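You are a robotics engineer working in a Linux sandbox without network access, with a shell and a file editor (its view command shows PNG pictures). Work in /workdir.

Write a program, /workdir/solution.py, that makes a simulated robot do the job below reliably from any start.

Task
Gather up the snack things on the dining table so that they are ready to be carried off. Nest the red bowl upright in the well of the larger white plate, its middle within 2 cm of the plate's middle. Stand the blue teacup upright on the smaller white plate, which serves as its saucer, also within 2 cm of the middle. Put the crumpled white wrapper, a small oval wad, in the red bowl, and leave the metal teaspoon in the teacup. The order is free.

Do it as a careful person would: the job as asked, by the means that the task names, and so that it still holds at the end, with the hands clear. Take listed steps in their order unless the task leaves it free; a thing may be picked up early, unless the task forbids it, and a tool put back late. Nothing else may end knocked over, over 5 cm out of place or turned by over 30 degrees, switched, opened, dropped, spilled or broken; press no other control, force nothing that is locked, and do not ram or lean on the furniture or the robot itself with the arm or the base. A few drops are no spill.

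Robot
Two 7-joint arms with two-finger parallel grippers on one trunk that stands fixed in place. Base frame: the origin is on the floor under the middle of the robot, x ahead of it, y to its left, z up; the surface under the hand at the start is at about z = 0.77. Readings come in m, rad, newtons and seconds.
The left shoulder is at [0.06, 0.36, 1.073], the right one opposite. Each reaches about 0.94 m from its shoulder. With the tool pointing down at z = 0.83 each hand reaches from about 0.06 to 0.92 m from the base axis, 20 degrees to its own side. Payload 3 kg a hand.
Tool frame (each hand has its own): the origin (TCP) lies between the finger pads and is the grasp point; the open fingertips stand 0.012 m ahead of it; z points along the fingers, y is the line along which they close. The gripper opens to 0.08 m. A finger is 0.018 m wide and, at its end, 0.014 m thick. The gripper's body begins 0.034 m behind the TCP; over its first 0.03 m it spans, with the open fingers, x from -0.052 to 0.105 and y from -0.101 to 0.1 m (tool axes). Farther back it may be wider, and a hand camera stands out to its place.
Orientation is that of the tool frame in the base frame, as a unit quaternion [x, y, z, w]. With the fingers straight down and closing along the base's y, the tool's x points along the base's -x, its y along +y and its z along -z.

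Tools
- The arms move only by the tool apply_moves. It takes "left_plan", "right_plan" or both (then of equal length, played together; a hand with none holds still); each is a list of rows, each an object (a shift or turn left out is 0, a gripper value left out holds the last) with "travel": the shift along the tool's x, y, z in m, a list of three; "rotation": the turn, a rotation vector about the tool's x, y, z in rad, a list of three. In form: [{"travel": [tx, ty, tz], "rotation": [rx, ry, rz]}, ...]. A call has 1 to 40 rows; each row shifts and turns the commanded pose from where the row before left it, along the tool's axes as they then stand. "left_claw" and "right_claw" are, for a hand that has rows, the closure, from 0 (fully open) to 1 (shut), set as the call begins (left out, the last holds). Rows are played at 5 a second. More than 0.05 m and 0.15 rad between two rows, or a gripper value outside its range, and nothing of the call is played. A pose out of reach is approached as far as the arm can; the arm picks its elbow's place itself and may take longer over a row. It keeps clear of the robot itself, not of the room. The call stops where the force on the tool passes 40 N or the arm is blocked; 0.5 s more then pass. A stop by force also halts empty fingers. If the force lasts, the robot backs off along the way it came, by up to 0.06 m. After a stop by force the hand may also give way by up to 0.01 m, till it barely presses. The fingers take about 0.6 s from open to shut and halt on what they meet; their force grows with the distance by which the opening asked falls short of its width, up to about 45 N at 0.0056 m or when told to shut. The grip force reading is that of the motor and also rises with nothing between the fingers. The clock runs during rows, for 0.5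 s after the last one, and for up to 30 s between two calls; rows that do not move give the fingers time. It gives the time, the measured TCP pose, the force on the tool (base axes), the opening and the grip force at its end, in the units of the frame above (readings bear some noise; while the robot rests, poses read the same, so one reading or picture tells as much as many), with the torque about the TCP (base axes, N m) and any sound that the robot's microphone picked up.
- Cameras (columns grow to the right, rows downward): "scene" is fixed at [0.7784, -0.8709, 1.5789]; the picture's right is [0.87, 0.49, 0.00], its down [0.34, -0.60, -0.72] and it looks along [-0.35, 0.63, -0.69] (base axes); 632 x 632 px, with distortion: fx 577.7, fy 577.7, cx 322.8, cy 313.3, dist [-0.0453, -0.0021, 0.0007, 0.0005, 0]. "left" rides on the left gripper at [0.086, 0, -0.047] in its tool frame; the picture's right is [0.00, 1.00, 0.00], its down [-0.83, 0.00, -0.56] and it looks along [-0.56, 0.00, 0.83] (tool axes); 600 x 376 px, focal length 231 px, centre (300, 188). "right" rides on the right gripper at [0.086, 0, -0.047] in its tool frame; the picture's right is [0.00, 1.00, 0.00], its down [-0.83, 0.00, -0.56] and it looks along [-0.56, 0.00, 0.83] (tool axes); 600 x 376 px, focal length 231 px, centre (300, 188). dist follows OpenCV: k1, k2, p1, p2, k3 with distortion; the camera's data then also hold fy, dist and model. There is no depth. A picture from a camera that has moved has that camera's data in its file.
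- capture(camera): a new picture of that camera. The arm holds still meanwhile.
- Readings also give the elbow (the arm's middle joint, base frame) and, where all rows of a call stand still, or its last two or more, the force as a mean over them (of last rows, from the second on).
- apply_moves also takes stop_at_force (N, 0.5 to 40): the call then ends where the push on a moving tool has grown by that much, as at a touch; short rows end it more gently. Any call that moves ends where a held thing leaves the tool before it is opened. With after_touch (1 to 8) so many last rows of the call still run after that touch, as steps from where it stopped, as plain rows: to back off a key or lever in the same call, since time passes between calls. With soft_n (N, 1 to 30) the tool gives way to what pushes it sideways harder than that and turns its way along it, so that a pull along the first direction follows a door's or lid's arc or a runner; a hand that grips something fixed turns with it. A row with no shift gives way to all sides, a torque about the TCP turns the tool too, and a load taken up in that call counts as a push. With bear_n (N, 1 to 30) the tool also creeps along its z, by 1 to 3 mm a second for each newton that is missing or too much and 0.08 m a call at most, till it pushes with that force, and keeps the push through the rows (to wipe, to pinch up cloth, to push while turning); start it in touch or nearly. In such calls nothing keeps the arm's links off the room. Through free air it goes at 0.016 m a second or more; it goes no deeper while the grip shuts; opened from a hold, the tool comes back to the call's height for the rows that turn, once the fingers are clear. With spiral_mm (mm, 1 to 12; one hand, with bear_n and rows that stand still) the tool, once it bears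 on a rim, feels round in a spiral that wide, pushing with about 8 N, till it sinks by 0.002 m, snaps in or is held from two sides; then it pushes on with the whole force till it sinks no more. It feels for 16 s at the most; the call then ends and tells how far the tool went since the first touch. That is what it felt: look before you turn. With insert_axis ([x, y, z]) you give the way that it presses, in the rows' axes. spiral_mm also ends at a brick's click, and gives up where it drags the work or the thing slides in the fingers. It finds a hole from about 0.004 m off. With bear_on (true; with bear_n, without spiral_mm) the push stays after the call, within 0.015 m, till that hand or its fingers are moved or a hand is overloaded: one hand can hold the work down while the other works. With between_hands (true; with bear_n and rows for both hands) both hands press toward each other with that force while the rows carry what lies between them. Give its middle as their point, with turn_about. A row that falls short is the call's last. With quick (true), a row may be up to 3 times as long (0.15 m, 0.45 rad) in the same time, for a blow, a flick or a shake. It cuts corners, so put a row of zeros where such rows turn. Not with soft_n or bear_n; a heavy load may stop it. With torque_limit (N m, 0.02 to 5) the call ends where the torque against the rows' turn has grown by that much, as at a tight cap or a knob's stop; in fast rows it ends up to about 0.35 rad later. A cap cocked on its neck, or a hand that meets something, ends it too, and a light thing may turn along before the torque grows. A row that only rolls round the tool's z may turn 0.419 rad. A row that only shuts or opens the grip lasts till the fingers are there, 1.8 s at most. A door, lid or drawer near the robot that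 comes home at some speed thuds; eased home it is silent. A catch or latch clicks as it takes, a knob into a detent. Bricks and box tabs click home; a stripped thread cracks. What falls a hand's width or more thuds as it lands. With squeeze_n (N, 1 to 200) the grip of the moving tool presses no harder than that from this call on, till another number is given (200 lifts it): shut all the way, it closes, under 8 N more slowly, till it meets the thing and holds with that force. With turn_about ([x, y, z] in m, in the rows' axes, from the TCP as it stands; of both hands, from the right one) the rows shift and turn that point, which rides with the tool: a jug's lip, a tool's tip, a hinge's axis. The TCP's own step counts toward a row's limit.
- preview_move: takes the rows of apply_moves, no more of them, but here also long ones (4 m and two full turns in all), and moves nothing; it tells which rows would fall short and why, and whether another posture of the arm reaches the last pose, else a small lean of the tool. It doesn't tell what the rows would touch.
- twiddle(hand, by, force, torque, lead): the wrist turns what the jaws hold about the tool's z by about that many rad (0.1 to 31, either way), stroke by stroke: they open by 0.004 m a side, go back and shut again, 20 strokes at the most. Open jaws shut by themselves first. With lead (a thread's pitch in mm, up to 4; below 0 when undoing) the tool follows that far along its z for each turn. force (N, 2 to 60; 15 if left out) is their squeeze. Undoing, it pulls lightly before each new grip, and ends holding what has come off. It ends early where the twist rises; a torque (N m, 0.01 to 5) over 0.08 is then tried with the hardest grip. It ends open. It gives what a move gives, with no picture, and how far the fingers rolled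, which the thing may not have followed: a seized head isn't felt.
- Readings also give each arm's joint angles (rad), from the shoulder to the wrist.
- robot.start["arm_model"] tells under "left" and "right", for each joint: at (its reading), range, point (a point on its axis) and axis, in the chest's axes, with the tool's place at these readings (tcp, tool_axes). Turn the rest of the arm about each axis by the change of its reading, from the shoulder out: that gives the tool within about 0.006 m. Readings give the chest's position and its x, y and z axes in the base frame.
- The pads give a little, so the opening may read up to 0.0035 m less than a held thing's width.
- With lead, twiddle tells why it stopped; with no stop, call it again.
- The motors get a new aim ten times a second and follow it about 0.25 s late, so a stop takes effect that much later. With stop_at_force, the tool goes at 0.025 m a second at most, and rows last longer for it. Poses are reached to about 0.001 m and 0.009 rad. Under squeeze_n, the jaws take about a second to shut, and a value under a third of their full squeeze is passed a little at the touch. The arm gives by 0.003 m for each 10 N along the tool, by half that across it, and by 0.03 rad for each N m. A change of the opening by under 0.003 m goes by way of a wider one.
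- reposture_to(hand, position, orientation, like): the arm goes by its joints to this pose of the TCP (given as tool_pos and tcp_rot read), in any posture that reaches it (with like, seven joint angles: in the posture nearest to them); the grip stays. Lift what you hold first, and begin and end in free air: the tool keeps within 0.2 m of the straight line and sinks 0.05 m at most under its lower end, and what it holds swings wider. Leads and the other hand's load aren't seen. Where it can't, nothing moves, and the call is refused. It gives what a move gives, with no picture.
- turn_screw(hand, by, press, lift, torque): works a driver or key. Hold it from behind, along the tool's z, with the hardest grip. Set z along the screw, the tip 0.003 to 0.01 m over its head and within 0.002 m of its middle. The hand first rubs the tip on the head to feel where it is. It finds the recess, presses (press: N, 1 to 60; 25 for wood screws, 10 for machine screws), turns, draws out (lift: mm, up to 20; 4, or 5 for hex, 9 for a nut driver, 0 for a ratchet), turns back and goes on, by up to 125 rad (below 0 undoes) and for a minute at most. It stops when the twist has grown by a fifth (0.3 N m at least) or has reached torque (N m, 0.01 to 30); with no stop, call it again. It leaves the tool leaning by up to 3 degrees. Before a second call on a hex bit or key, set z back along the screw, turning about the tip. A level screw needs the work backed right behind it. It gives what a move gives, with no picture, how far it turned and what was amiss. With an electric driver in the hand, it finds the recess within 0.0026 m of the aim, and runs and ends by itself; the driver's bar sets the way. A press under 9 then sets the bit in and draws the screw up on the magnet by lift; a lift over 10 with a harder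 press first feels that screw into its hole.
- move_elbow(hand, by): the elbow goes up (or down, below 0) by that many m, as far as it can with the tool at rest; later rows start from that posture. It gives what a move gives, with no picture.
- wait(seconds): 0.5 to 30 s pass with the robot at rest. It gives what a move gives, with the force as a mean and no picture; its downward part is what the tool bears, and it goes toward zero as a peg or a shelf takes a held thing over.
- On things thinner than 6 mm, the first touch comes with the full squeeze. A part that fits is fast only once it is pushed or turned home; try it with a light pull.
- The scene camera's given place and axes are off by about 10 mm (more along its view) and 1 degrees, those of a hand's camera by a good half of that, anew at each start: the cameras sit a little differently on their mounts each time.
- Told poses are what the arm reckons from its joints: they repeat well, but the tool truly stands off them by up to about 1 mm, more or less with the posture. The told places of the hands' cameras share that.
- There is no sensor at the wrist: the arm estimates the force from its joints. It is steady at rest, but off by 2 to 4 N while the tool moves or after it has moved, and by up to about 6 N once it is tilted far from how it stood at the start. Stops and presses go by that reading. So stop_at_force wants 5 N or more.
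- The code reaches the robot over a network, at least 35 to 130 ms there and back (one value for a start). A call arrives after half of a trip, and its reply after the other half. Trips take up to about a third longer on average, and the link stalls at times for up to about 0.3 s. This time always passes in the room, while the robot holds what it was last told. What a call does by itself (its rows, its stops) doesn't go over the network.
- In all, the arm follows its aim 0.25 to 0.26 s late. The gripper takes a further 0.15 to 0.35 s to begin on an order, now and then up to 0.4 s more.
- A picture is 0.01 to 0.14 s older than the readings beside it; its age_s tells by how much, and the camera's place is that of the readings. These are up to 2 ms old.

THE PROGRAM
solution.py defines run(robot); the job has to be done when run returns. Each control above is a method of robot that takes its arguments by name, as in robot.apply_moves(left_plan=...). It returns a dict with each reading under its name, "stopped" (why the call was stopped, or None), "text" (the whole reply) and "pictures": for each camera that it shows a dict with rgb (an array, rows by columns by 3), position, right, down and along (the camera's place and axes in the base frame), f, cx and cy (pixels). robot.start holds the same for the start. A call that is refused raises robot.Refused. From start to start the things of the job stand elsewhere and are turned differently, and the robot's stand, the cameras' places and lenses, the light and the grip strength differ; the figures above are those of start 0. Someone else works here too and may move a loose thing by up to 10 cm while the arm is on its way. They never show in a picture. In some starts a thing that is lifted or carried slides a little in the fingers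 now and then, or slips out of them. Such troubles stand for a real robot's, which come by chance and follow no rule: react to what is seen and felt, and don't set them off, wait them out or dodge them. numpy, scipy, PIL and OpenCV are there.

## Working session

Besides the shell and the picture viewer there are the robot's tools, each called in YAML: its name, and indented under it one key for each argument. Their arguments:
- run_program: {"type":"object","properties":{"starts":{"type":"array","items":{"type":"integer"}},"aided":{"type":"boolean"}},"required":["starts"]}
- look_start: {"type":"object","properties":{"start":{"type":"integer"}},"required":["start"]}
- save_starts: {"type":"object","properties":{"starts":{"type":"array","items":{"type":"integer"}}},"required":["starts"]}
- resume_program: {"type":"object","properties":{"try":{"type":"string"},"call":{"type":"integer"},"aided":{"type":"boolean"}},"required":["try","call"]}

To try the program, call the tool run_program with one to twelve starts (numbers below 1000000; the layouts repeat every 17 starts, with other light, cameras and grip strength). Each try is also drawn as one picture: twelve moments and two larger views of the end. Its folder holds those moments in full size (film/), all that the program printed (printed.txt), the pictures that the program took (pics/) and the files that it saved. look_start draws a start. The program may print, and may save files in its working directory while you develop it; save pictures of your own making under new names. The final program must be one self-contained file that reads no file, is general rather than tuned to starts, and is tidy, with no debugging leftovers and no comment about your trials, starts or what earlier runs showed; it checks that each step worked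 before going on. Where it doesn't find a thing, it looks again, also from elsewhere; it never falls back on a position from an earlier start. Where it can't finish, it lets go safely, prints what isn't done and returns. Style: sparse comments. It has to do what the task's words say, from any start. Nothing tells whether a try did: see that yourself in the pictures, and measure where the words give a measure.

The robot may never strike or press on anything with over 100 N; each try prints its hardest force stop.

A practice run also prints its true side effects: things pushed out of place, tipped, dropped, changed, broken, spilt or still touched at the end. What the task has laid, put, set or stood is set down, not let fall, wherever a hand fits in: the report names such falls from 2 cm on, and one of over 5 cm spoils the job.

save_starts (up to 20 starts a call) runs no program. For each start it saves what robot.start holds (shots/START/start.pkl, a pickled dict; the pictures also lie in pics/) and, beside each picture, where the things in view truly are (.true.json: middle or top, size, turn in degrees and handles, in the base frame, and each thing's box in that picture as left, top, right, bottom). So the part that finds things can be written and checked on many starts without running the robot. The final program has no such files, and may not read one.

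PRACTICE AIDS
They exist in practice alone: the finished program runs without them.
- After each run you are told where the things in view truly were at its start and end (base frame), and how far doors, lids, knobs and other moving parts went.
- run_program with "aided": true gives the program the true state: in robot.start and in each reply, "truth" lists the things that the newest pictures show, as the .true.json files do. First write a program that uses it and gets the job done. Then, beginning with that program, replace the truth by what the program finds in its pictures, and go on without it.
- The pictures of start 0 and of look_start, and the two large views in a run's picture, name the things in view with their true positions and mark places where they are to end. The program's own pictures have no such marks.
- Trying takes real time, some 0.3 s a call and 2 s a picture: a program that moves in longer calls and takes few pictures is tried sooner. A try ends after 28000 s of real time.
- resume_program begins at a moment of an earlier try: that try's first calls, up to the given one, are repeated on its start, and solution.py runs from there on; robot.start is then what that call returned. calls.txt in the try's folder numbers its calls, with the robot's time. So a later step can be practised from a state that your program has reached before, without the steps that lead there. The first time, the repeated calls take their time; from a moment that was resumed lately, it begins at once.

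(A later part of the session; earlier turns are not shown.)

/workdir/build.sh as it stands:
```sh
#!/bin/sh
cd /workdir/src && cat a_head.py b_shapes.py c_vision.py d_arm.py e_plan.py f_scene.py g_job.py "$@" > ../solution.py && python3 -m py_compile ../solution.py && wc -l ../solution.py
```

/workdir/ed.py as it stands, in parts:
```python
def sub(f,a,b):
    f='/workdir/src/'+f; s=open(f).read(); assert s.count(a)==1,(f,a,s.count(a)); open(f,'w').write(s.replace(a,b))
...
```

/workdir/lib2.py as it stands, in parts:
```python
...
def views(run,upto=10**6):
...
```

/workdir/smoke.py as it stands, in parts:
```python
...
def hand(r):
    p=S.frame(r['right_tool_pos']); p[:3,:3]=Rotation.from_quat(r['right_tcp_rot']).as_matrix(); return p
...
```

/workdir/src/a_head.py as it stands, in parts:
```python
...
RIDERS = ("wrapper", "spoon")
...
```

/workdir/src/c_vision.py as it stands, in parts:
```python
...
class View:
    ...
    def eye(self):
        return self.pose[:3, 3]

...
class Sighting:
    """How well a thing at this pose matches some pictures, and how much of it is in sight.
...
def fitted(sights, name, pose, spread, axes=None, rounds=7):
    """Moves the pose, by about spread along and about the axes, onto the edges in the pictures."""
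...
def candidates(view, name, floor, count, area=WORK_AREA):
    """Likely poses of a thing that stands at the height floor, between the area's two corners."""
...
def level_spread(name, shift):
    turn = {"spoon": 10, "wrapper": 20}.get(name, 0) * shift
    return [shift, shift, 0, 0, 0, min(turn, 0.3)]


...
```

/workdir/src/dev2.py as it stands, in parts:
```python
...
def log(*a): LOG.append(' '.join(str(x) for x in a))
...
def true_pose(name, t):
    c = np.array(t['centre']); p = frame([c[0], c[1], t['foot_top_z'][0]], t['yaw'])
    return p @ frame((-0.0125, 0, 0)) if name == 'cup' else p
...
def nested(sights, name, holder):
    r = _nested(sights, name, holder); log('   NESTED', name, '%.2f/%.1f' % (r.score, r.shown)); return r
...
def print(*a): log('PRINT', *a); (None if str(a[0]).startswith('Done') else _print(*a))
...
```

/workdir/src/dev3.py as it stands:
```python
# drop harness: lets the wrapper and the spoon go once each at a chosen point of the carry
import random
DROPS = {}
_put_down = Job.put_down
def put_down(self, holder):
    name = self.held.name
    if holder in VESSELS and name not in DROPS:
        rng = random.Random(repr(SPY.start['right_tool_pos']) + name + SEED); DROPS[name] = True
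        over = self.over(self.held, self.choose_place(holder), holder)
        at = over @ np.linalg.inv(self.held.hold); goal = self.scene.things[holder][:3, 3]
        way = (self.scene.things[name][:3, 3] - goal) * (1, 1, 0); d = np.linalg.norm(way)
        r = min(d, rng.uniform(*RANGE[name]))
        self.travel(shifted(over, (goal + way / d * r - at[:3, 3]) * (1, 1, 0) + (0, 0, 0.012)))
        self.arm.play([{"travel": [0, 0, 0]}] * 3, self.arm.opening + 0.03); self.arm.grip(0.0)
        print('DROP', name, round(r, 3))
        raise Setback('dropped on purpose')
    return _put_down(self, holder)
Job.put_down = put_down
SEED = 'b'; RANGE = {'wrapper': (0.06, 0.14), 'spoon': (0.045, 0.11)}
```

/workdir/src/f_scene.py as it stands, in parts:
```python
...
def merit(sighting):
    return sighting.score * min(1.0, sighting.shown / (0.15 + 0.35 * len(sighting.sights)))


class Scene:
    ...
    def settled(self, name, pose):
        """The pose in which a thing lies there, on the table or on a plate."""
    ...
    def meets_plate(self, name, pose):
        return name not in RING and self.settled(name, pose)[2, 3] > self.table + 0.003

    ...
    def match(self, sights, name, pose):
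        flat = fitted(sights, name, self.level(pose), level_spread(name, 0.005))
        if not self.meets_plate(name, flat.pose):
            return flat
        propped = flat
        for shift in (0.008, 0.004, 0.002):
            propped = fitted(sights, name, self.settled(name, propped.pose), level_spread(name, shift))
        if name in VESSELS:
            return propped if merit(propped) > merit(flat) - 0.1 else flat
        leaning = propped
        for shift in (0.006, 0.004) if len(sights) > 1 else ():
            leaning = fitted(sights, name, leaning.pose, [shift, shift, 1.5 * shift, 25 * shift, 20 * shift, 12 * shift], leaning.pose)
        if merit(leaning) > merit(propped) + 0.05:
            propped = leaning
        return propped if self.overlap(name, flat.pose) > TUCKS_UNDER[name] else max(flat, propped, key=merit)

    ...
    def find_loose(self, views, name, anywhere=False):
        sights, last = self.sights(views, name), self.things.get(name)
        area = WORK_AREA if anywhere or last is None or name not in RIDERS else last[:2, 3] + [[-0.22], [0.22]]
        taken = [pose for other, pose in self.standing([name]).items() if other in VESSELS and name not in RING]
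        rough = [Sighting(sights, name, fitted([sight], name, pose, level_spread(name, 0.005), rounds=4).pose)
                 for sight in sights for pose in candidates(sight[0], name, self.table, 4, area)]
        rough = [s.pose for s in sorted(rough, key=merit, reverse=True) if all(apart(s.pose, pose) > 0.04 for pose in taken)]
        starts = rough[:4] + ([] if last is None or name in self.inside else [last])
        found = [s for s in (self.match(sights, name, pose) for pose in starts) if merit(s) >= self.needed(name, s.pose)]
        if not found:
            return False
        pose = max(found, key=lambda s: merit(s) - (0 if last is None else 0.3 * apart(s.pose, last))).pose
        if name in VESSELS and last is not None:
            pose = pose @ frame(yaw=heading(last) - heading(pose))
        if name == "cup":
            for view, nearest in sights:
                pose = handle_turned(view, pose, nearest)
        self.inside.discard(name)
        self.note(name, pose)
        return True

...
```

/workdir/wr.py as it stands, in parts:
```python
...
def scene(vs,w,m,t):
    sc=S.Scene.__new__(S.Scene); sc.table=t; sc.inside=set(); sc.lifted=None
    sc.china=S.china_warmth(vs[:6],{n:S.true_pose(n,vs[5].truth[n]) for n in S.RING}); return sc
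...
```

```bash
cd /workdir && cat > e6.py <<'E'
from ed import *
F='f_scene.py'
sub(F,'''        propped = flat
        for shift in (0.008, 0.004, 0.002):
            propped = fitted(sights, name, self.settled(name, propped.pose), level_spread(name, shift))
''','''        for shift in (0.006, 0.004, 0.002):
            propped = fitted(sights, name, self.settled(name, pose), level_spread(name, shift))
            pose = propped.pose
''')
sub(F,'''if len(sights) > 1 else ():''','''if name == "spoon" and len(sights) > 1 else ():''')
sub(F,'''        rough = [Sighting(sights, name, fitted([sight], name, pose, level_spread(name, 0.005), rounds=4).pose)
                 for sight in sights for pose in candidates(sight[0], name, self.table, 4, area)]
''','''        rough = [fitted([sight], name, self.settled(name, pose) if name in RIDERS else pose, level_spread(name, 0.005), rounds=4)
                 for sight in sights for pose in candidates(sight[0], name, self.table, 7 if name == "spoon" else 4, area)]
        rough = [Sighting(sights, name, s.pose) for s in rough]
''')
E
python3 e6.py && ./build.sh dev2.py dev3.py && OMP_NUM_THREADS=1 python3 sp.py 012 2>&1 | tail -20
```

```text
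1511 ../solution.py
start17 spoon True 0.62/2.0, 0.61/2.0, 0.62/2.0, 0.19/1.2, 0.45/2.0 d [-0. -1. -2.] tilt 9/10
start18 spoon False 0.28/2.0, 0.28/2.0, 0.28/1.2, 0.26/1.2, 0.14/1.1 d [ 30. -20. -14.] tilt 0/15
start21 spoon True 0.44/1.9, 0.44/1.9, 0.28/1.3, 0.27/2.0, 0.22/0.9 d [ 2. -1. -6.] tilt 3/15
start22 spoon False 0.30/1.6, 0.28/1.3, 0.29/0.9, 0.28/0.9, 0.14/1.6 d [ 30. -20. -39.] tilt 0/44
start25 spoon False 0.31/1.3, 0.31/1.3, 0.26/1.3, 0.18/1.0, 0.14/1.4 d [ 30. -20. -14.] tilt 0/15
start26 spoon True 0.33/1.3, 0.38/1.1, 0.15/1.3, 0.16/2.0, 0.13/1.1 d [ 13.  -2. -47.] tilt 34/29
start27 spoon True 0.62/2.0, 0.61/2.0, 0.32/2.0, 0.32/2.0, 0.11/1.1 d [ 0.  0. -0.] tilt 13/13
start28 spoon True 0.44/1.5, 0.44/1.5, 0.19/1.9, 0.17/1.8, 0.16/1.1 d [ 0.  2. -1.] tilt 7/10
start17 wrapper True 0.59/1.6, 0.60/1.6, 0.60/1.6, 0.60/1.6, 0.40/1.7 d [-2. -3.  3.] tilt 23/29
start18 wrapper True 0.82/2.0, 0.82/2.0, 0.42/1.0, 0.36/1.4, 0.31/2.0 d [-2. -2.  1.] tilt 0/0
start21 wrapper True 0.60/1.6, 0.60/1.6, 0.61/1.6, 0.60/1.6, 0.60/1.6 d [-5. -3.  1.] tilt 21/26
start22 wrapper True 0.73/2.0, 0.73/1.9, 0.59/1.8, 0.73/1.9, 0.25/2.0 d [-2. -3.  2.] tilt 0/161
start25 wrapper True 0.81/2.0, 0.81/2.0, 0.81/1.8, 0.81/2.0, 0.81/2.0 d [-1. -4. 11.] tilt 24/161
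start26 wrapper True 0.69/2.0, 0.69/2.0, 0.68/2.0, 0.69/2.0, 0.69/2.0 d [-2. -1.  1.] tilt 0/0
start27 wrapper True 0.62/1.6, 0.63/1.6, 0.62/1.6, 0.56/1.8, 0.60/1.6 d [-4.  3.  1.] tilt 21/23
start28 wrapper True 0.50/1.7, 0.49/1.7, 0.49/1.7, 0.37/1.5, 0.54/1.8 d [-5. -8.  4.] tilt 19/25
```

```bash
cd /workdir && cat > ns.py <<'E'
from wr import *
def one(run):
    rows=[]; vs,w,m,t=views(run); sc=scene(vs,w,m,t)
    for v in vs[6:]:
        T=v.truth; c=np.array(T['spoon']['centre']); C=S.true_pose('cup',T['cup']); C[2,3]=t+0.005*(C[2,3]>0.773)
        aim=v.eye+v.pose[:3,2]*(v.eye[2]-0.8)/-v.pose[2,2]
        if v.holds or v.hand[2,3]<0.94 or np.hypot(*(aim-C[:3,3])[:2])>0.09: continue
        inside=c[2]>0.82 and T['spoon']['tilt']>35 and np.hypot(*(c-C[:3,3])[:2])<0.04
        sc.things={n:S.true_pose(n,x) for n,x in T.items() if x['tilt']<6 and n!='spoon'}; sc.things['cup']=C
        for n in S.RING: sc.things[n][2,3]=t
        sg=sc.sights([v],'spoon'); n=S.merit(S.nested(sg,'spoon',C))
        near=np.hypot(*(c-C[:3,3])[:2])<0.12
        F=[sc.match(sg,'spoon',p) for p in S.candidates(v,'spoon',t,5,C[:2,3]+[[-0.15],[0.15]])]
        F=[S.merit(f) for f in F if sc.meets_plate('spoon',f.pose) and (inside or np.hypot(*(f.pose[:2,3]-c[:2]))>0.04)]
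        rows.append(('inside' if inside else 'near' if near else 'away',n,max(F+[0])))
    return rows
if __name__=='__main__':
    runs=[os.path.basename(os.path.dirname(p)) for a in sys.argv[1:] for p in sorted(glob.glob(f'runs/{a}*/log.pkl'))]
    R=sum(Pool(2).map(one,runs),[])
    for k in ('inside','near','away'):
        r=np.array([x[1:] for x in R if x[0]==k]); print(k,len(r),'nested',np.percentile(r[:,0],[0,5,25,50,75,95,100]),'false loose',np.percentile(r[:,1],[25,50,75,95,100]))
E
time OMP_NUM_THREADS=1 python3 ns.py 011 012 2>&1 | tail
```

```text
inside 76 nested [0.34 0.41 0.44 0.47 0.5  0.54 0.64] false loose [0.18 0.21 0.29 0.43 0.49]
near 35 nested [0.12 0.13 0.15 0.19 0.25 0.28 0.35] false loose [0.23 0.25 0.27 0.3  0.35]
away 37 nested [0.09 0.1  0.12 0.14 0.16 0.22 0.28] false loose [0.15 0.16 0.18 0.22 0.33]
real	1m23.988s
user	2m31.785s
sys	0m5.344s
```

```bash
cd /workdir; ls; cat build.sh; wc -l src/*; cat src/a_head* src/b_shapes*
```

```text
__pycache__
build.sh
c2.py
cal.py
col.py
data.py
det.py
e1.py
e2.py
e3.py
e4.py
e5.py
e6.py
ed.py
fp.py
geo.py
gold.pkl
gold.py
lg.sh
lib.py
lib2.py
m0.npy
mont.py
mounts.pkl
multi.py
near.py
nest.py
ns.py
offplan.py
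ov.py
ovl.py
pics
rm.py
rp.py
runs
shots
shp.py
smoke.py
solution.py
sp.py
src
src_011b
start0
t10.py
t11.py
t7.py
t8.py
t9.py
tr.py
v
v.png
vt.py
wc.py
wg.py
wr.py
#!/bin/sh
cd /workdir/src && cat a_head.py b_shapes.py c_vision.py d_arm.py e_plan.py f_scene.py g_job.py "$@" > ../solution.py && python3 -m py_compile ../solution.py && wc -l ../solution.py
  122 src/a_head.py
   96 src/b_shapes.py
  443 src/c_vision.py
   75 src/d_arm.py
   79 src/dev1.py
   72 src/dev2.py
   19 src/dev3.py
   37 src/dev4.py
  128 src/e_plan.py
  148 src/f_job.py
  189 src/f_scene.py
  367 src/g_job.py
  148 src/old_f_job.py
   23 src/spy.py
   30 src/t1.py
 1976 total
"""Bowl onto the dinner plate, cup onto the saucer, wrapper into the bowl, spoon into the cup."""
import contextlib
import itertools

import cv2
import numpy as np
from scipy import ndimage
from scipy.optimize import least_squares
from scipy.spatial import cKDTree
from scipy.spatial.transform import Rotation

TABLE_Z = 0.77
SHOULDER = np.array([0.06, -0.36, 1.073])
DOWN = np.diag([-1.0, 1.0, -1.0])
CAMERA = np.array([0.086, 0.0, -0.047])
CAMERA_AXIS = np.array([-0.563, 0.0, 0.8265])
FULL_OPEN = 0.08
HOLDER = {"cup": "saucer", "bowl": "plate", "wrapper": "bowl", "spoon": "cup"}
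VESSELS = ("cup", "bowl")
RIDERS = ("wrapper", "spoon")


class Setback(Exception):
    """A step did not go as planned."""


class Blocked(Setback):
    """There is no room for a step."""


# ---------------------------------------------------------------- frames

def frame(pos=(0, 0, 0), yaw=0.0, pitch=0.0, roll=0.0):
    pose = np.eye(4)
    pose[:3, :3] = Rotation.from_euler("ZYX", [yaw, pitch, roll], degrees=True).as_matrix()
    pose[:3, 3] = pos
    return pose


def tool(pos, yaw=0.0, pitch=0.0, roll=0.0):
    """Pose of a hand that points down; a positive pitch raises its camera side."""
    pose = frame(pos, yaw, pitch, roll)
    pose[:3, :3] = pose[:3, :3] @ DOWN
    return pose


def apply(pose, points):
    return points @ pose[:3, :3].T + pose[:3, 3]


def shifted(pose, shift):
    pose = pose.copy()
    pose[:3, 3] += shift
    return pose


def raised(pose, height):
    return shifted(pose, (0, 0, height))


def backed(pose, distance):
    return shifted(pose, -distance * pose[:3, 2])


def tilt(pose):
    return np.degrees(np.arccos(min(1.0, abs(pose[2, 2]))))


def heading(pose):
    return np.degrees(np.arctan2(pose[1, 0], pose[0, 0]))


def apart(a, b):
    return np.hypot(*(a[:2, 3] - b[:2, 3]))


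def wrist_middle(pos):
    """The yaw at which the last joint is in the middle of its range."""
    return np.degrees(np.arctan2(pos[1] - SHOULDER[1], pos[0] - SHOULDER[0])) + 45


def coordinates(pose):
    yaw, pitch, roll = Rotation.from_matrix(pose[:3, :3] @ DOWN).as_euler("ZYX", degrees=True)
    middle = wrist_middle(pose[:3, 3])
    return np.r_[pose[:3, 3], (yaw - middle + 180) % 360 - 180 + middle, pitch, roll]


def between(start, end, step, turn, ease=False):
    """Poses from just after start to end, at most step metres and turn degrees apart."""
    a, b = coordinates(start), coordinates(end)
    turning = np.hypot(b[3] - a[3], np.hypot(*(b - a)[4:])) + 0.5 * min(abs(b[3] - a[3]), np.hypot(*(b - a)[4:]))
    count = max(np.linalg.norm((b - a)[:3]) / step, turning / turn, 1e-6)
    count = int(np.ceil(count * (1.5 if ease else 1)))
    share = np.arange(1, count + 1) / count
    if ease:
        share = share * share * (3 - 2 * share)
    return [tool(c[:3], *c[3:]) for c in a + share[:, None] * (b - a)]


def along(poses, step, turn, ease=False):
    return [p for a, b in zip(poses, poses[1:]) for p in between(a, b, step, turn, ease)]


def viewpoint(target, distance, yaw, pitch):
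    pose = tool(target, yaw, pitch)
    return shifted(pose, -pose[:3, :3] @ (CAMERA + distance * CAMERA_AXIS))


def strain(pose):
    """Cost of a hand pose that folds, stretches, twists or tilts the arm."""
    axis = pose[:3, 2]
    arm = pose[:3, 3] - 0.207 * axis - SHOULDER
    reach = np.hypot(np.linalg.norm(np.cross(arm, axis)) - 0.088, arm @ axis)
    twist = abs(coordinates(pose)[3] - wrist_middle(pose[:3, 3]))
    return (max(0, 0.24 - reach) / 0.02 + max(0, reach - 0.66) / 0.02
            + max(0, twist - 125) / 12 + (tilt(pose) / 45) ** 2)


def effort(start, goal):
    return strain(goal) + abs(coordinates(goal)[3] - coordinates(start)[3]) / 250


# ---------------------------------------------------------------- shapes
# A thing's frame has its origin under its middle, z up, x toward the cup's handle or the spoon's bowl.

PROFILE = {  # (radius, height) from the middle out to the rim
    "plate": [(0, 0.005), (0.066, 0.005), (0.090, 0.018), (0.125, 0.024)],
    "saucer": [(0, 0.005), (0.048, 0.005), (0.068, 0.015), (0.095, 0.020)],
    "bowl": [(0, 0.002), (0.030, 0.002), (0.046, 0.018), (0.054, 0.031), (0.059, 0.046), (0.0635, 0.063)],
    "cup": [(0, 0.002), (0.021, 0.002), (0.0315, 0.018), (0.037, 0.032), (0.040, 0.046), (0.0415, 0.062)],
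}
MIDDLE = {"bowl": np.zeros(3), "cup": np.array([0.005, 0, 0])}  # the cup's lies a little toward its handle
WRAPPER_HALF = np.array([0.053, 0.031, 0.0155])
SPOON_X = [-0.070, -0.067, -0.050, -0.030, -0.010, 0.012, 0.022, 0.027, 0.034, 0.045, 0.056, 0.065, 0.070]
SPOON_HALF_WIDTH = [0.002, 0.0052, 0.0052, 0.0045, 0.0033, 0.0022, 0.0025, 0.007, 0.012, 0.0143, 0.013, 0.008, 0.001]
SPOON_TOP = [0.003, 0.003, 0.002, 0.005, 0.009, 0.012, 0.012, 0.012, 0.012, 0.012, 0.012, 0.012, 0.012]
SPOON_UNDER = [0.001, 0.001, 0.000, 0.003, 0.007, 0.010, 0.010, 0.007, 0.003, 0.000, 0.002, 0.007, 0.011]


def circle(radius, height, count):
    angle = np.linspace(0, 2 * np.pi, count, endpoint=False)
    return np.c_[radius * np.cos(angle), radius * np.sin(angle), np.full(count, height)]


def resampled(line, step):
    line = np.asarray(line, float)
    run_length = np.r_[0, np.cumsum(np.linalg.norm(np.diff(line, axis=0), axis=1))]
    marks = np.linspace(0, run_length[-1], int(run_length[-1] / step) + 2)
    return np.column_stack([np.interp(marks, run_length, column) for column in line.T])


def wrapper_section(height, count):
    scale = np.interp(height, [0, 0.003, 0.009, 0.0155, 0.021, 0.026, 0.030], [0.6, 0.88, 1, 0.97, 0.83, 0.56, 0.2])
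    ring = circle(1, height, count)
    ring[:, :2] = np.sign(ring[:, :2]) * np.abs(ring[:, :2]) ** 0.9 * WRAPPER_HALF[:2] * scale
    return ring


def surface_points(name):
    if name == "wrapper":
        return np.vstack([wrapper_section(z, 48) for z in (0, 0.003, 0.009, 0.0155, 0.021, 0.026, 0.030)])
    if name == "spoon":
        edge = resampled(np.c_[SPOON_X, SPOON_HALF_WIDTH, SPOON_TOP], 0.005)
        keel = resampled(np.c_[SPOON_X, np.zeros(len(SPOON_X)), SPOON_UNDER], 0.005)
        return np.vstack([edge, edge * (1, -1, 1), keel])
    step = 0.006 if name in ("cup", "bowl") else 0.009
    rings = [circle(r, z, int(2 * np.pi * r / step) + 1) for r, z in resampled(PROFILE[name], step)]
    if name == "cup":
        handle = resampled([(0.042, 0, 0.053), (0.060, 0, 0.056), (0.069, 0, 0.046), (0.062, 0, 0.029), (0.036, 0, 0.018)], step)
        rings += [handle + (0, side, 0) for side in (-0.005, 0.005)]
    return np.vstack(rings)


SURFACE = {name: surface_points(name) for name in ("plate", "saucer", "bowl", "cup", "wrapper", "spoon")}

HAND_BOXES = np.array([  # low and high corner in the tool frame
    [(-0.015, -0.101, -0.055), (0.015, 0.101, -0.034)],
    [(-0.024, -0.102, -0.080), (0.024, 0.102, -0.055)],
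    [(-0.032, -0.104, -0.125), (0.032, 0.104, -0.080)],
    [(-0.053, -0.020, -0.105), (-0.025, 0.020, -0.047)],
    [(0.074, -0.023, -0.080), (0.102, 0.023, -0.040)],
    [(0.100, -0.023, -0.076), (0.112, 0.023, -0.048)],
    [(0.025, -0.012, -0.120), (0.090, 0.012, -0.062)],
    [(-0.075, -0.075, -0.300), (0.075, 0.075, -0.120)],
])
FINGER_BOXES = np.array([
    [(-0.009, 0.000, 0.002), (0.009, 0.0145, 0.012)],
    [(-0.009, 0.000, -0.008), (0.009, 0.0175, 0.002)],
    [(-0.010, 0.006, -0.014), (0.010, 0.0205, -0.008)],
    [(-0.010, 0.006, -0.021), (0.010, 0.0235, -0.014)],
    [(-0.011, 0.010, -0.034), (0.011, 0.0270, -0.021)],
])


def finger_boxes(opening):
    one = FINGER_BOXES + (0, opening / 2, 0)
    return np.concatenate([one, np.sort(one * (1, -1, 1), axis=1)])


def corners(boxes):
    return np.stack([boxes[:, pick, [0, 1, 2]] for pick in itertools.product((0, 1), repeat=3)], axis=1)


def box_gap(boxes, pose, points):
    """Least distance from the points to the boxes of a hand at this pose; negative inside."""
    local = ((points - pose[:3, 3]) @ pose[:3, :3]).astype(np.float32)
    near = (local > boxes[:, 0].min(0) - 0.04).all(1) & (local < boxes[:, 1].max(0) + 0.04).all(1)
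    if not near.any():
        return 0.04
    boxes = boxes.astype(np.float32)
    out = np.maximum(boxes[:, :1] - local[near], local[near] - boxes[:, 1:])
    return min(0.04, float((np.linalg.norm(np.maximum(out, 0), axis=2) + np.minimum(out.max(2), 0)).min()))


def lowest(boxes, pose):
    return apply(pose, corners(boxes))[..., 2].min()
```

```bash
cd /workdir; cat src/c_vision*
```

```text
# ---------------------------------------------------------------- pictures

TABLE_TINT = np.array([0.28, 0.05])  # warmth and greenness of the wood in white light
RING = {"plate": (0.1174, 0.019), "saucer": (0.0893, 0.0165)}  # radius and height of the green line
WORK_AREA = np.array([(0.12, -0.92), (0.96, 0.3)])
NOTHING = np.zeros((0, 3))
SAMPLES = np.random.default_rng(0).normal(size=(80, 6))
SAMPLES = np.vstack([np.zeros(6), SAMPLES, -SAMPLES])


def ramp(values, zero, one):
    return np.clip((values - zero) / (one - zero), 0, 1)


def unit(vectors):
    return vectors / np.maximum(np.linalg.norm(vectors, axis=-1, keepdims=True), 1e-9)


def grid(xs, ys, z):
    return np.stack(np.broadcast_arrays(xs[:, None], ys[None, :], z), axis=-1)


def twisted(twists):
    """Poses from rows of a shift and a rotation vector."""
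    poses = np.tile(np.eye(4), (len(twists), 1, 1))
    poses[:, :3, :3] = Rotation.from_rotvec(twists[:, 3:]).as_matrix()
    poses[:, :3, 3] = twists[:, :3]
    return poses


class View:
    """A picture of a hand camera, with its colours sorted."""

    def __init__(self, picture, hand, opening, load=None):
        self.focal = np.array([picture["f"], picture.get("fy", picture["f"])])
        self.centre = np.array([picture["cx"], picture["cy"]]) - 0.5
        rgb = np.asarray(picture["rgb"], np.float32)
        if "dist" in picture:
            lens = np.array([[self.focal[0], 0, self.centre[0]], [0, self.focal[1], self.centre[1]], [0, 0, 1]])
            rgb = cv2.undistort(rgb, lens, np.array(picture["dist"], float))
        self.size = rgb.shape[:2]
        self.told = frame(picture["position"])
        self.told[:3, :3] = np.column_stack([picture["right"], picture["down"], picture["along"]])
        self.pose = self.told
        finger = corners(FINGER_BOXES).reshape(-1, 3) + (0, opening / 2, 0)
        finger = np.vstack([finger, finger[-8:] + (0, 0.012, -0.012)])
        self.fingers = [apply(hand, finger * (1, side, 1)) for side in (-1, 1)]
        self.load = NOTHING if load is None else apply(hand, load)
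        red, green, blue = cv2.split(np.log(cv2.GaussianBlur(rgb, (0, 0), 0.9) + 5))
        self.colour = np.dstack([red - blue, green - (red + blue) / 2, np.log(rgb.mean(axis=2) + 5)])
        self.maps = {}

    def settle(self, mount, wood):
        """Takes over the camera's true seat and the colour of the table top."""
        self.pose = self.told @ mount
        warm, green, light = cv2.split((self.colour - wood + [*TABLE_TINT, 0]).astype(np.float32))
        light = cv2.GaussianBlur(light, (0, 0), 0.5)
        neutral = ramp(abs(green - 0.02), 0.12, 0.07)
        self.maps = {
            "light": light,
            "shade": np.dstack([light, 2.5 * warm]),
            "pale": ramp(warm, 0.19, 0.07) * ramp(warm, -0.45, -0.3) * ramp(light, -0.8, -0.4) * neutral,
            "red": ramp(warm / 2 - green, 0.2, 0.38),
            "blue": ramp(-warm / 2 - green, 0.08, 0.24) * ramp(green - warm / 2, 0.5, 0.35),
            "vivid": ramp(np.hypot(warm - 0.1, 2 * green), 0.4, 0.6) * ramp(light, -1.6, -1.2),
            "bare": ramp(warm, 0.1, 0.18) * ramp(warm, 0.6, 0.5) * ramp(abs(green - 0.05), 0.09, 0.06) * ramp(light, -1.0, -0.7),
        }
        soft = cv2.GaussianBlur(self.maps["shade"], (0, 0), 0.6)
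        swing = cv2.morphologyEx(soft, cv2.MORPH_GRADIENT, np.ones((3, 3), np.uint8)).max(axis=2)
        self.maps["ground"] = np.minimum(self.maps["bare"] + self.maps["pale"], 1)
        self.maps["busy"] = np.maximum(ramp(swing, 0.1, 0.3), 1 - self.maps["ground"])
        self.covered = cv2.dilate(self.mask(self.fingers), np.ones((9, 9), np.uint8))

    def mark_paper(self, things, china):
        """The wrapper is pale; on a plate it is told by being bluer, except where the cup tints the china."""
        def discs(names, radius=None):
            return self.mask([apply(things[name], circle(*(radius or PROFILE[name][-1]), 36)) for name in names if name in things])

        bluer = ramp(cv2.GaussianBlur(self.maps["shade"][..., 1] / 2.5, (0, 0), 1.0) - china, -0.015, -0.05)
        bluer = cv2.morphologyEx(bluer * self.maps["pale"], cv2.MORPH_OPEN, np.ones((5, 5), np.uint8))
        plates = cv2.dilate(self.mask([apply(things[name], SURFACE[name]) for name in RING if name in things]), np.ones((5, 5), np.uint8))
        self.maps["paper"] = np.where(plates > discs(["bowl"]), bluer * (1 - discs(["cup"], (0.115, 0.015))), self.maps["pale"])

    @property
    def eye(self):
        return self.pose[:3, 3]

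    def project(self, points):
        local = (points - self.eye) @ self.pose[:3, :3]
        return local[..., :2] / np.maximum(local[..., 2:], 1e-4) * self.focal + self.centre

    def depth(self, points):
        return (points - self.eye) @ self.pose[:3, 2]

    def sample(self, image, points, outside=0.0):
        pixels = np.clip(self.project(points), -50, 5000).astype(np.float32)
        count = pixels.size // 2
        rows = np.zeros((count // 256 + 1, 256, 2), np.float32)
        rows.reshape(-1, 2)[:count] = pixels.reshape(-1, 2)
        values = cv2.remap(image, rows, None, cv2.INTER_LINEAR, borderMode=cv2.BORDER_CONSTANT, borderValue=(outside,) * 4)
        return values.reshape(-1, *image.shape[2:])[:count].reshape(pixels.shape[:-1] + image.shape[2:])

    def shows(self, nearest, points, normals):
        """Which points of an edge are in the picture and not hidden."""
        depth = self.depth(points)
        clear = [self.sample(nearest, points + side * normals) > depth - 0.012 for side in (-0.003, 0.003)]
        return clear[0] & clear[1] & (depth > 0.03) & (depth < 0.7)

    def mask(self, clouds):
        """The pixels within the outline of each cloud."""
        image = np.zeros(self.size, np.float32)
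        for cloud in clouds:
            cloud = cloud[self.depth(cloud) > 0.01]
            if len(cloud) > 2:
                cv2.fillConvexPoly(image, cv2.convexHull(self.project(cloud).round().astype(np.int32)), 1.0)
        return image

    def nearest(self, points):
        """For each pixel, the depth of the nearest of the points, the load and the hand."""
        image = np.full(self.size, 9.0, np.float32)
        points = np.vstack([points, self.load])
        depth, pixels = self.depth(points), self.project(points)
        shown = (depth > 0.02) & (abs(pixels - self.centre) < self.centre + 30).all(axis=1)
        for index in np.flatnonzero(shown)[np.argsort(-depth[shown])]:
            radius = int(0.0045 * self.focal[0] / depth[index] + 1)
            cv2.circle(image, (int(pixels[index, 0]), int(pixels[index, 1])), radius, float(depth[index]), -1)
        return np.where(self.covered > 0, 0, image).astype(np.float32)


# ---------------------------------------------------------------- finding things

LOOK = {"plate": "pale", "saucer": "pale", "bowl": "red", "cup": "blue", "wrapper": "paper", "spoon": "busy"}
SPOON_OUTLINE = np.vstack([np.c_[SPOON_X, SPOON_HALF_WIDTH, SPOON_TOP], np.c_[SPOON_X, np.negative(SPOON_HALF_WIDTH), SPOON_TOP][::-1]])[::-1]
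CUP_BODY = SURFACE["cup"][np.hypot(*SURFACE["cup"][:, :2].T) < 0.0418]
BOWL_BODY = np.vstack([SURFACE["bowl"], circle(0.0655, 0.063, 72)])
CUP_HANDLE = resampled([(0.050, 0, 0.055), (0.060, 0, 0.055), (0.066, 0, 0.046), (0.060, 0, 0.031), (0.048, 0, 0.024)], 0.004)


def border(loop, eye, count):
    """Points along a loop that runs anticlockwise as the eye sees it, with their outward normals."""
    loop = np.vstack([loop, loop[:1]])
    points = resampled(loop, np.linalg.norm(np.diff(loop, axis=0), axis=1).sum() / count)[:-1]
    return points, unit(np.cross(np.roll(points, -1, axis=0) - np.roll(points, 1, axis=0), eye - points))


def silhouette(view, cloud, count):
    cloud = cloud[view.depth(cloud) > 0.005]
    if len(cloud) < 3:
        return np.zeros((0, 3)), np.zeros((0, 3))
    hull = cv2.convexHull(view.project(cloud).astype(np.float32), clockwise=True, returnPoints=False)
    return border(cloud[hull[:, 0]], view.eye, count)


def edges(view, name, pose):
    """The edges that a thing shows: (kind, weight, points, outward normals)."""
    if name in RING:
        ring = circle(*RING[name], 72)
        return [("line", 1.0, apply(pose, ring), unit(ring * (1, 1, 0)) @ pose[:3, :3].T),
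                ("pale", 0.5, *border(apply(pose, circle(*PROFILE[name][-1], 72)), view.eye, 72))]
    if name == "spoon":
        points, normals = border(apply(pose, SPOON_OUTLINE), view.eye, 90)
        scoop = (points - pose[:3, 3]) @ pose[:3, 0] > 0.024
        return [("scoop", 1.5, points[scoop], normals[scoop]), ("stem", 1.0, points[~scoop], normals[~scoop])]
    if name == "cup":
        rim = apply(pose, circle(0.042, 0.0615, 60))
        body, outward = silhouette(view, apply(pose, CUP_BODY), 60)
        wide = cKDTree(view.project(rim)).query(view.project(body))[0] > 4
        wide &= (body - pose[:3, 3]) @ pose[:3, 2] < 0.05
        points, normals = border(rim, view.eye, 60)
        near = np.sum(unit(view.eye - points) * unit(points - rim.mean(axis=0)), axis=1) > 0.25
        return [("blue", 1.0, points[near], -normals[near]), ("blue", 1.0, body[wide], outward[wide]),
                ("rim", 0.8, points[~near], normals[~near])]
    if name == "bowl":
        return [("red", 1.0, *silhouette(view, apply(pose, BOWL_BODY), 72))]
    points, normals = silhouette(view, apply(pose, SURFACE[name]), 72)
    return [("paper", 1.0, points, normals), ("step", 0.4, points, normals)]


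def evidence(view, kind, points, normals, slack):
    """How well, from 0 to 1, the picture shows an edge of this kind at each point."""
    pixel = view.depth(points)[..., None] / view.focal[0]
    reach = normals * np.maximum(1.6 * pixel, max(slack, 0.0025 if kind in LOOK.values() else 0.001))

    def read(name, share):
        return view.sample(view.maps[name], points + share * reach)

    def change(a, b):
        return ramp(np.linalg.norm(a - b, axis=-1), 0.04, 0.3)

    if kind == "line":
        reach = normals * np.maximum(1.4 * pixel, 0.0038)
        return 1 - np.exp(np.minimum(read("light", 0) - np.minimum(read("light", -1), read("light", 1)), 0) / 0.25)
    if kind == "rim":
        drop = read("shade", -0.8) - np.minimum(read("shade", 0.4), read("shade", 1.2))
        return ramp(drop.max(axis=-1), 0.04, 0.4) * (0.5 + 0.5 * read("ground", -0.8))
    if kind == "paper":
        return np.maximum(np.maximum(read(kind, -1) - read(kind, 1), (read(kind, -2.5) - read(kind, 1.5)) * read("pale", 1)), 0)
    if kind in LOOK.values():
        return np.maximum(read(kind, -1) - read(kind, 1), 0)
    outer, beyond = read("shade", 1), read("shade", 2.2)
    step = change(read("shade", -0.7), outer) * (1 - 0.7 * change(outer, beyond)) * (0.4 + 0.6 * read("ground", 2.2))
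    if kind == "step":
        return step
    across = view.sample(view.maps["shade"], points - 2.2 * reach - normals * (0.03 if kind == "scoop" else 0.011))
    return step * (1 - 0.6 * change(0.5 * beyond, 0.5 * across))


class Sighting:
    """How well a thing at this pose matches some pictures, and how much of it is in sight.

    Each of the sights is a view with the depth of whatever may hide the thing there.
    """

    def __init__(self, sights, name, pose):
        self.sights, self.name, self.pose = sights, name, pose
        self.edges, self.weight, self.shown = [], 1e-9, 0.0
        for view, nearest in sights:
            parts = [part for part in edges(view, name, pose) if len(part[2])]
            whole = sum(weight * len(points) for _, weight, points, _ in parts)
            for kind, weight, points, normals in parts:
                seen = view.shows(nearest, points, normals)
                if seen.any():
                    self.edges.append((view, kind, weight, points[seen], normals[seen]))
                    self.weight += weight * seen.sum()
                    self.shown += weight * seen.sum() / whole
        self.score = self.scores(np.eye(4)[None], 0.0)[0]

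    def scores(self, moves, slack):
        total = np.zeros(len(moves))
        turns = moves[:, :3, :3].transpose(0, 2, 1)
        for view, kind, weight, points, normals in self.edges:
            total += weight * evidence(view, kind, points @ turns + moves[:, None, :3, 3], normals @ turns, slack).sum(axis=1)
        return total / self.weight


def fitted(sights, name, pose, spread, axes=None, rounds=7):
    """Moves the pose, by about spread along and about the axes, onto the edges in the pictures."""
    spread = np.array(spread, float)
    sighting = Sighting(sights, name, pose)
    for _ in range(rounds):
        pivot = frame(apply(sighting.pose, SURFACE[name]).mean(axis=0))
        if axes is not None:
            pivot[:3, :3] = axes[:3, :3]
        twists = SAMPLES * spread
        scores = sighting.scores(pivot @ twisted(twists) @ np.linalg.inv(pivot), 0.6 * spread[:3].max())
        best = np.argsort(-scores, kind="stable")[:8]
        move = twisted(np.average(twists[best], axis=0, weights=0.7 ** np.arange(8))[None])[0]
        sighting = Sighting(sights, name, pivot @ move @ np.linalg.inv(pivot) @ sighting.pose)
        spread *= 0.62
    return sighting


def stencil(name, yaw, cell):
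    """Weights over a map that favour a thing's own colour within its outline and none around it."""
    if name == "spoon":
        loop = SPOON_OUTLINE
    else:
        loop = wrapper_section(WRAPPER_HALF[2], 48) if name == "wrapper" else circle(*PROFILE[name][-1], 72)
    half = int((np.hypot(*loop[:, :2].T).max() + 0.016) / cell)
    inside = np.zeros((2 * half + 1,) * 2, np.uint8)
    cv2.fillPoly(inside, [((apply(frame(yaw=yaw), loop)[:, 1::-1] / cell + half) * 16).astype(np.int32)], 1, shift=4)
    distance = cell * (ndimage.distance_transform_edt(1 - inside) - ndimage.distance_transform_edt(inside))
    if name == "cup":
        own, around = (distance > 0) & (distance < 0.008), (distance < -0.004) & (distance > -0.02)
    else:
        own, around = (distance < 0) & (distance > -0.022), (distance > 0.003) & (distance < 0.012)
    return own / own.sum() - around / around.sum()


def candidates(view, name, floor, count, area=WORK_AREA):
    """Likely poses of a thing that stands at the height floor, between the area's two corners."""
    cell = 0.002 if name == "spoon" else 0.003
    height = {"spoon": 0.008, "wrapper": WRAPPER_HALF[2]}.get(name) or PROFILE[name][-1][1]
    points = grid(np.arange(*area[:, 0], cell), np.arange(*area[:, 1], cell), floor + height)
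    image = view.sample(view.maps[LOOK[name]] * (1 - view.covered), points)
    sharp = view.sample(1 - view.covered, points) * (np.linalg.norm(points - view.eye, axis=-1) < 1.8 * (view.eye[2] - floor))
    yaws = {"spoon": np.arange(0, 360, 6), "wrapper": np.arange(0, 180, 15)}.get(name, [0])
    response = np.array([cv2.filter2D(image, -1, stencil(name, yaw, cell)) for yaw in yaws])
    best = response.max(axis=0) * (sharp > 0.5)
    poses = []
    for _ in range(count):
        i, j = np.unravel_index(best.argmax(), best.shape)
        if best[i, j] < 0.08:
            break
        poses.append(frame((*points[i, j, :2], floor), yaws[response[:, i, j].argmax()]))
        best[np.linalg.norm(points - points[i, j], axis=-1) < 0.03] = 0
    return poses


def handle_turned(view, pose, nearest):
    """The cup's pose, turned so that its handle lies where the picture shows one."""
    poses = [pose @ frame(yaw=yaw) for yaw in range(0, 360, 6)]
    points = np.array([apply(turned, CUP_HANDLE) for turned in poses])
    body = cv2.dilate(view.mask([apply(pose, CUP_BODY)]), np.ones((5, 5), np.uint8))
    shown = (view.sample(body, points, 1.0) < 0.5) & (view.sample(nearest, points) > view.depth(points) - 0.012)
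    support = np.sum(shown * (view.sample(view.maps["blue"], points) - 0.35), axis=1)
    support = ndimage.gaussian_filter1d(support, 1.0, mode="wrap")
    return poses[support.argmax()] if support.max() > support[0] + 0.5 else pose


def level_spread(name, shift):
    turn = {"spoon": 10, "wrapper": 20}.get(name, 0) * shift
    return [shift, shift, 0, 0, 0, min(turn, 0.3)]


def nested(sights, name, holder):
    """The best match of the wrapper in the bowl, or of the spoon leaning in the cup."""
    if name == "spoon":
        rests = [frame(yaw=yaw) @ frame((0.021, 0, 0.015), 0, 45) @ frame((-0.07, 0, -0.012)) for yaw in range(0, 360, 6)]
    else:
        rests = [frame((0, 0, 0.034), yaw, pitch) @ frame((0, 0, -WRAPPER_HALF[2])) for yaw in range(0, 180, 15) for pitch in (-30, 0, 30)]
    rough = [Sighting(sights, name, frame(holder[:3, 3]) @ rest) for rest in rests]
    rough.sort(key=lambda sighting: -sighting.scores(np.eye(4)[None], 0.003)[0])
    found = [fitted(sights, name, sighting.pose, [0.005, 0.005, 0.003, 0.1, 0.1, 0.1], rounds=8) for sighting in rough[:5]]
    return max(found, key=lambda sighting: sighting.score)


def wood_colour(views):
    points = grid(np.arange(0.3, 0.7, 0.01), np.arange(-0.65, 0.0, 0.01), TABLE_Z)
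    colours = np.vstack([view.sample(view.colour, points).reshape(-1, 3) for view in views])
    likely = (abs(colours[:, :2] - TABLE_TINT) < (0.18, 0.1)).all(axis=1) & (colours[:, 2] > 3.5)
    return np.median(colours[likely] if likely.any() else colours, axis=0)


def china_warmth(views, plates):
    points = np.vstack([apply(pose, circle(*PROFILE[name][2], 60)) for name, pose in plates.items()])
    warm = np.concatenate([view.sample(view.maps["shade"], points)[:, 1] / 2.5 for view in views])
    pale = np.concatenate([view.sample(view.maps["pale"] * (1 - view.covered), points) for view in views])
    return np.median(warm[pale > 0.5])


def line_rays(sight, name, middle):
    """Rays, in the camera's frame, to the green line of a plate that stands near middle."""
    view, nearest = sight
    ring = circle(*RING[name], 90)
    points, outward = ring + middle, unit(ring * (1, 1, 0))
    offsets = np.linspace(-0.003, 0.003, 21)
    strength = evidence(view, "line", points + offsets[:, None, None] * outward, outward, 0.0)
    weights = strength ** 6 + 1e-12
    good = (strength.max(axis=0) > 0.4) & view.shows(nearest, points, outward)
    points = points + outward * (offsets @ weights / weights.sum(axis=0))[:, None]
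    return unit(points[good] - view.eye) @ view.pose[:3, :3]


def calibrate(views, wood):
    """The camera's seat on the hand and the table's height, from the plates' lines in several pictures."""
    seen = []
    for view in views:
        view.settle(np.eye(4), wood)
        sight = view, view.nearest(NOTHING)
        for name in RING:
            found = [fitted([sight], name, pose, [0.005, 0.005, 0.006, 0, 0, 0]) for pose in candidates(view, name, TABLE_Z, 2)]
            seen += [(sight, name, s.pose[:3, 3]) for s in found if s.score > 0.36 and s.shown > 0.5][:1]
    if len(seen) < 5:
        return None
    names = sorted({name for _, name, _ in seen})
    middles = [np.median([middle[:2] for _, n, middle in seen if n == name], axis=0) for name in names]
    guess = np.r_[np.zeros(6), TABLE_Z, np.ravel(middles)]

    def middle_of(name, x):
        return np.r_[x[7:].reshape(-1, 2)[names.index(name)], x[6]]

    def misfit(x):
        gaps = [x[:3] / 0.006, x[3:6] / 0.012]
        for ((view, _), name, _), bundle in zip(seen, rays):
            pose, middle = view.told @ twisted(x[None, :6])[0], middle_of(name, x)
            ways = bundle @ pose[:3, :3].T
            length = (middle[2] + RING[name][1] - pose[2, 3]) / ways[:, 2]
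            radius = np.hypot(*(pose[:2, 3] + ways[:, :2] * length[:, None] - middle[:2]).T)
            gaps.append((radius - RING[name][0]) / length * np.sqrt(abs(ways[:, 2])) * view.focal[0] / 0.3)
        return np.concatenate(gaps)

    for _ in range(3):
        rays = [line_rays(*item) for item in seen]
        guess = least_squares(misfit, guess, loss="soft_l1", x_scale=0.01).x
        seen = [(sight, name, middle_of(name, guess)) for sight, name, _ in seen]
        for view in views:
            view.settle(twisted(guess[None, :6])[0], wood)
    plausible = abs(guess[:3]).max() < 0.025 and abs(guess[3:6]).max() < 0.05 and np.median(abs(misfit(guess))) < 1.2
    return (twisted(guess[None, :6])[0], guess[6]) if plausible else None


# ---------------------------------------------------------------- the rest of the table

class Room:
    """The table top and what else stands on it: the space that no picture has shown to be empty.

    Space that shows a strong colour from most sides is surely filled; the rest over covered ground may be.
    """

    CELL = 0.006

    def __init__(self, table, views):
        self.floor = grid(np.arange(0.15, 0.92, self.CELL), np.arange(-0.86, 0.26, self.CELL), table)
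        self.heights = np.arange(0.012, 0.13, self.CELL)
        looks = sum(view.sample(1 - view.covered, self.floor) for view in views)
        votes = sum(view.sample((1 - view.covered) * view.maps["bare"] * (1 - view.maps["busy"])
                                * ramp(view.maps["light"], -0.5, -0.25), self.floor) for view in views)
        patches, _ = ndimage.label(ndimage.binary_opening((votes > 1.5) & (votes > 0.62 * looks), iterations=2))
        bare = np.argwhere(patches == 1 + np.argmax(np.bincount(patches.ravel(), minlength=2)[1:]))[:, ::-1]
        top = np.zeros(patches.shape, np.uint8)
        if len(bare):
            # The top goes on ahead and to the right, under whatever lies there.
            reach = np.vstack([bare + shift for shift in ((0, 0), (0, 150), (-150, 150), (-150, 0))])
            cv2.fillConvexPoly(top, cv2.convexHull(reach.astype(np.int32)), 1)
        self.inland = ndimage.distance_transform_edt(top) * self.CELL
        self.filled = np.repeat((self.inland > 0.01)[..., None], len(self.heights), axis=2)
        self.vivid = np.zeros(self.filled.shape, np.float32)
        self.sure = self.maybe = NOTHING

    def cells(self, index):
        return self.floor[index[0], index[1]] + np.outer(self.heights[index[2]], (0, 0, 1))

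    def carve(self, view, things):
        """Empties the space in front of the bare table and of the known things."""
        clear = view.maps["bare"]
        for name, pose in things.items():
            outline = cv2.dilate(view.mask([apply(pose, SURFACE[name])]), np.ones((7, 7), np.uint8))
            clear = np.maximum(clear, outline * np.maximum(view.maps["ground"], view.maps[LOOK[name] if name in VESSELS else "pale"]))
        clear = (clear > 0.5).astype(np.uint8)
        clear = cv2.erode(cv2.morphologyEx(clear, cv2.MORPH_CLOSE, np.ones((5, 5), np.uint8)), np.ones((3, 3), np.uint8))
        index = np.nonzero(self.filled)
        cells = self.cells(index)
        shown = (1 - view.covered) * (1 - view.mask([view.load]))
        self.filled[index] = (view.sample(clear * shown, cells) < 0.9) | (view.depth(cells) < 0.02)
        self.vivid[index] += view.sample((view.maps["vivid"] - 0.5) * shown, cells) * (view.depth(cells) > 0.02)

    def update(self):
        def skin(space):
            lumps, _ = ndimage.label(ndimage.binary_opening(space, np.ones((3, 3, 2), bool)))
            solid = (np.bincount(lumps.ravel()) * self.CELL ** 3 > 1e-4)[lumps] & (lumps > 0)
            solid = ndimage.binary_dilation(solid, iterations=2, mask=space)
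            index = np.nonzero(solid & ~ndimage.binary_erosion(solid, border_value=1) | solid & (self.heights == self.heights[-1]))
            return self.cells(index)[np.sum(index, axis=0) % 2 == 0]

        self.sure = skin(self.filled & (self.vivid > 0.7))
        self.maybe = skin(self.filled & self.filled[..., :1])

    def from_edge(self, point):
        i, j = np.clip(np.round((point - self.floor[0, 0])[:2] / self.CELL).astype(int), 0, np.array(self.inland.shape) - 1)
        return self.inland[i, j]
```

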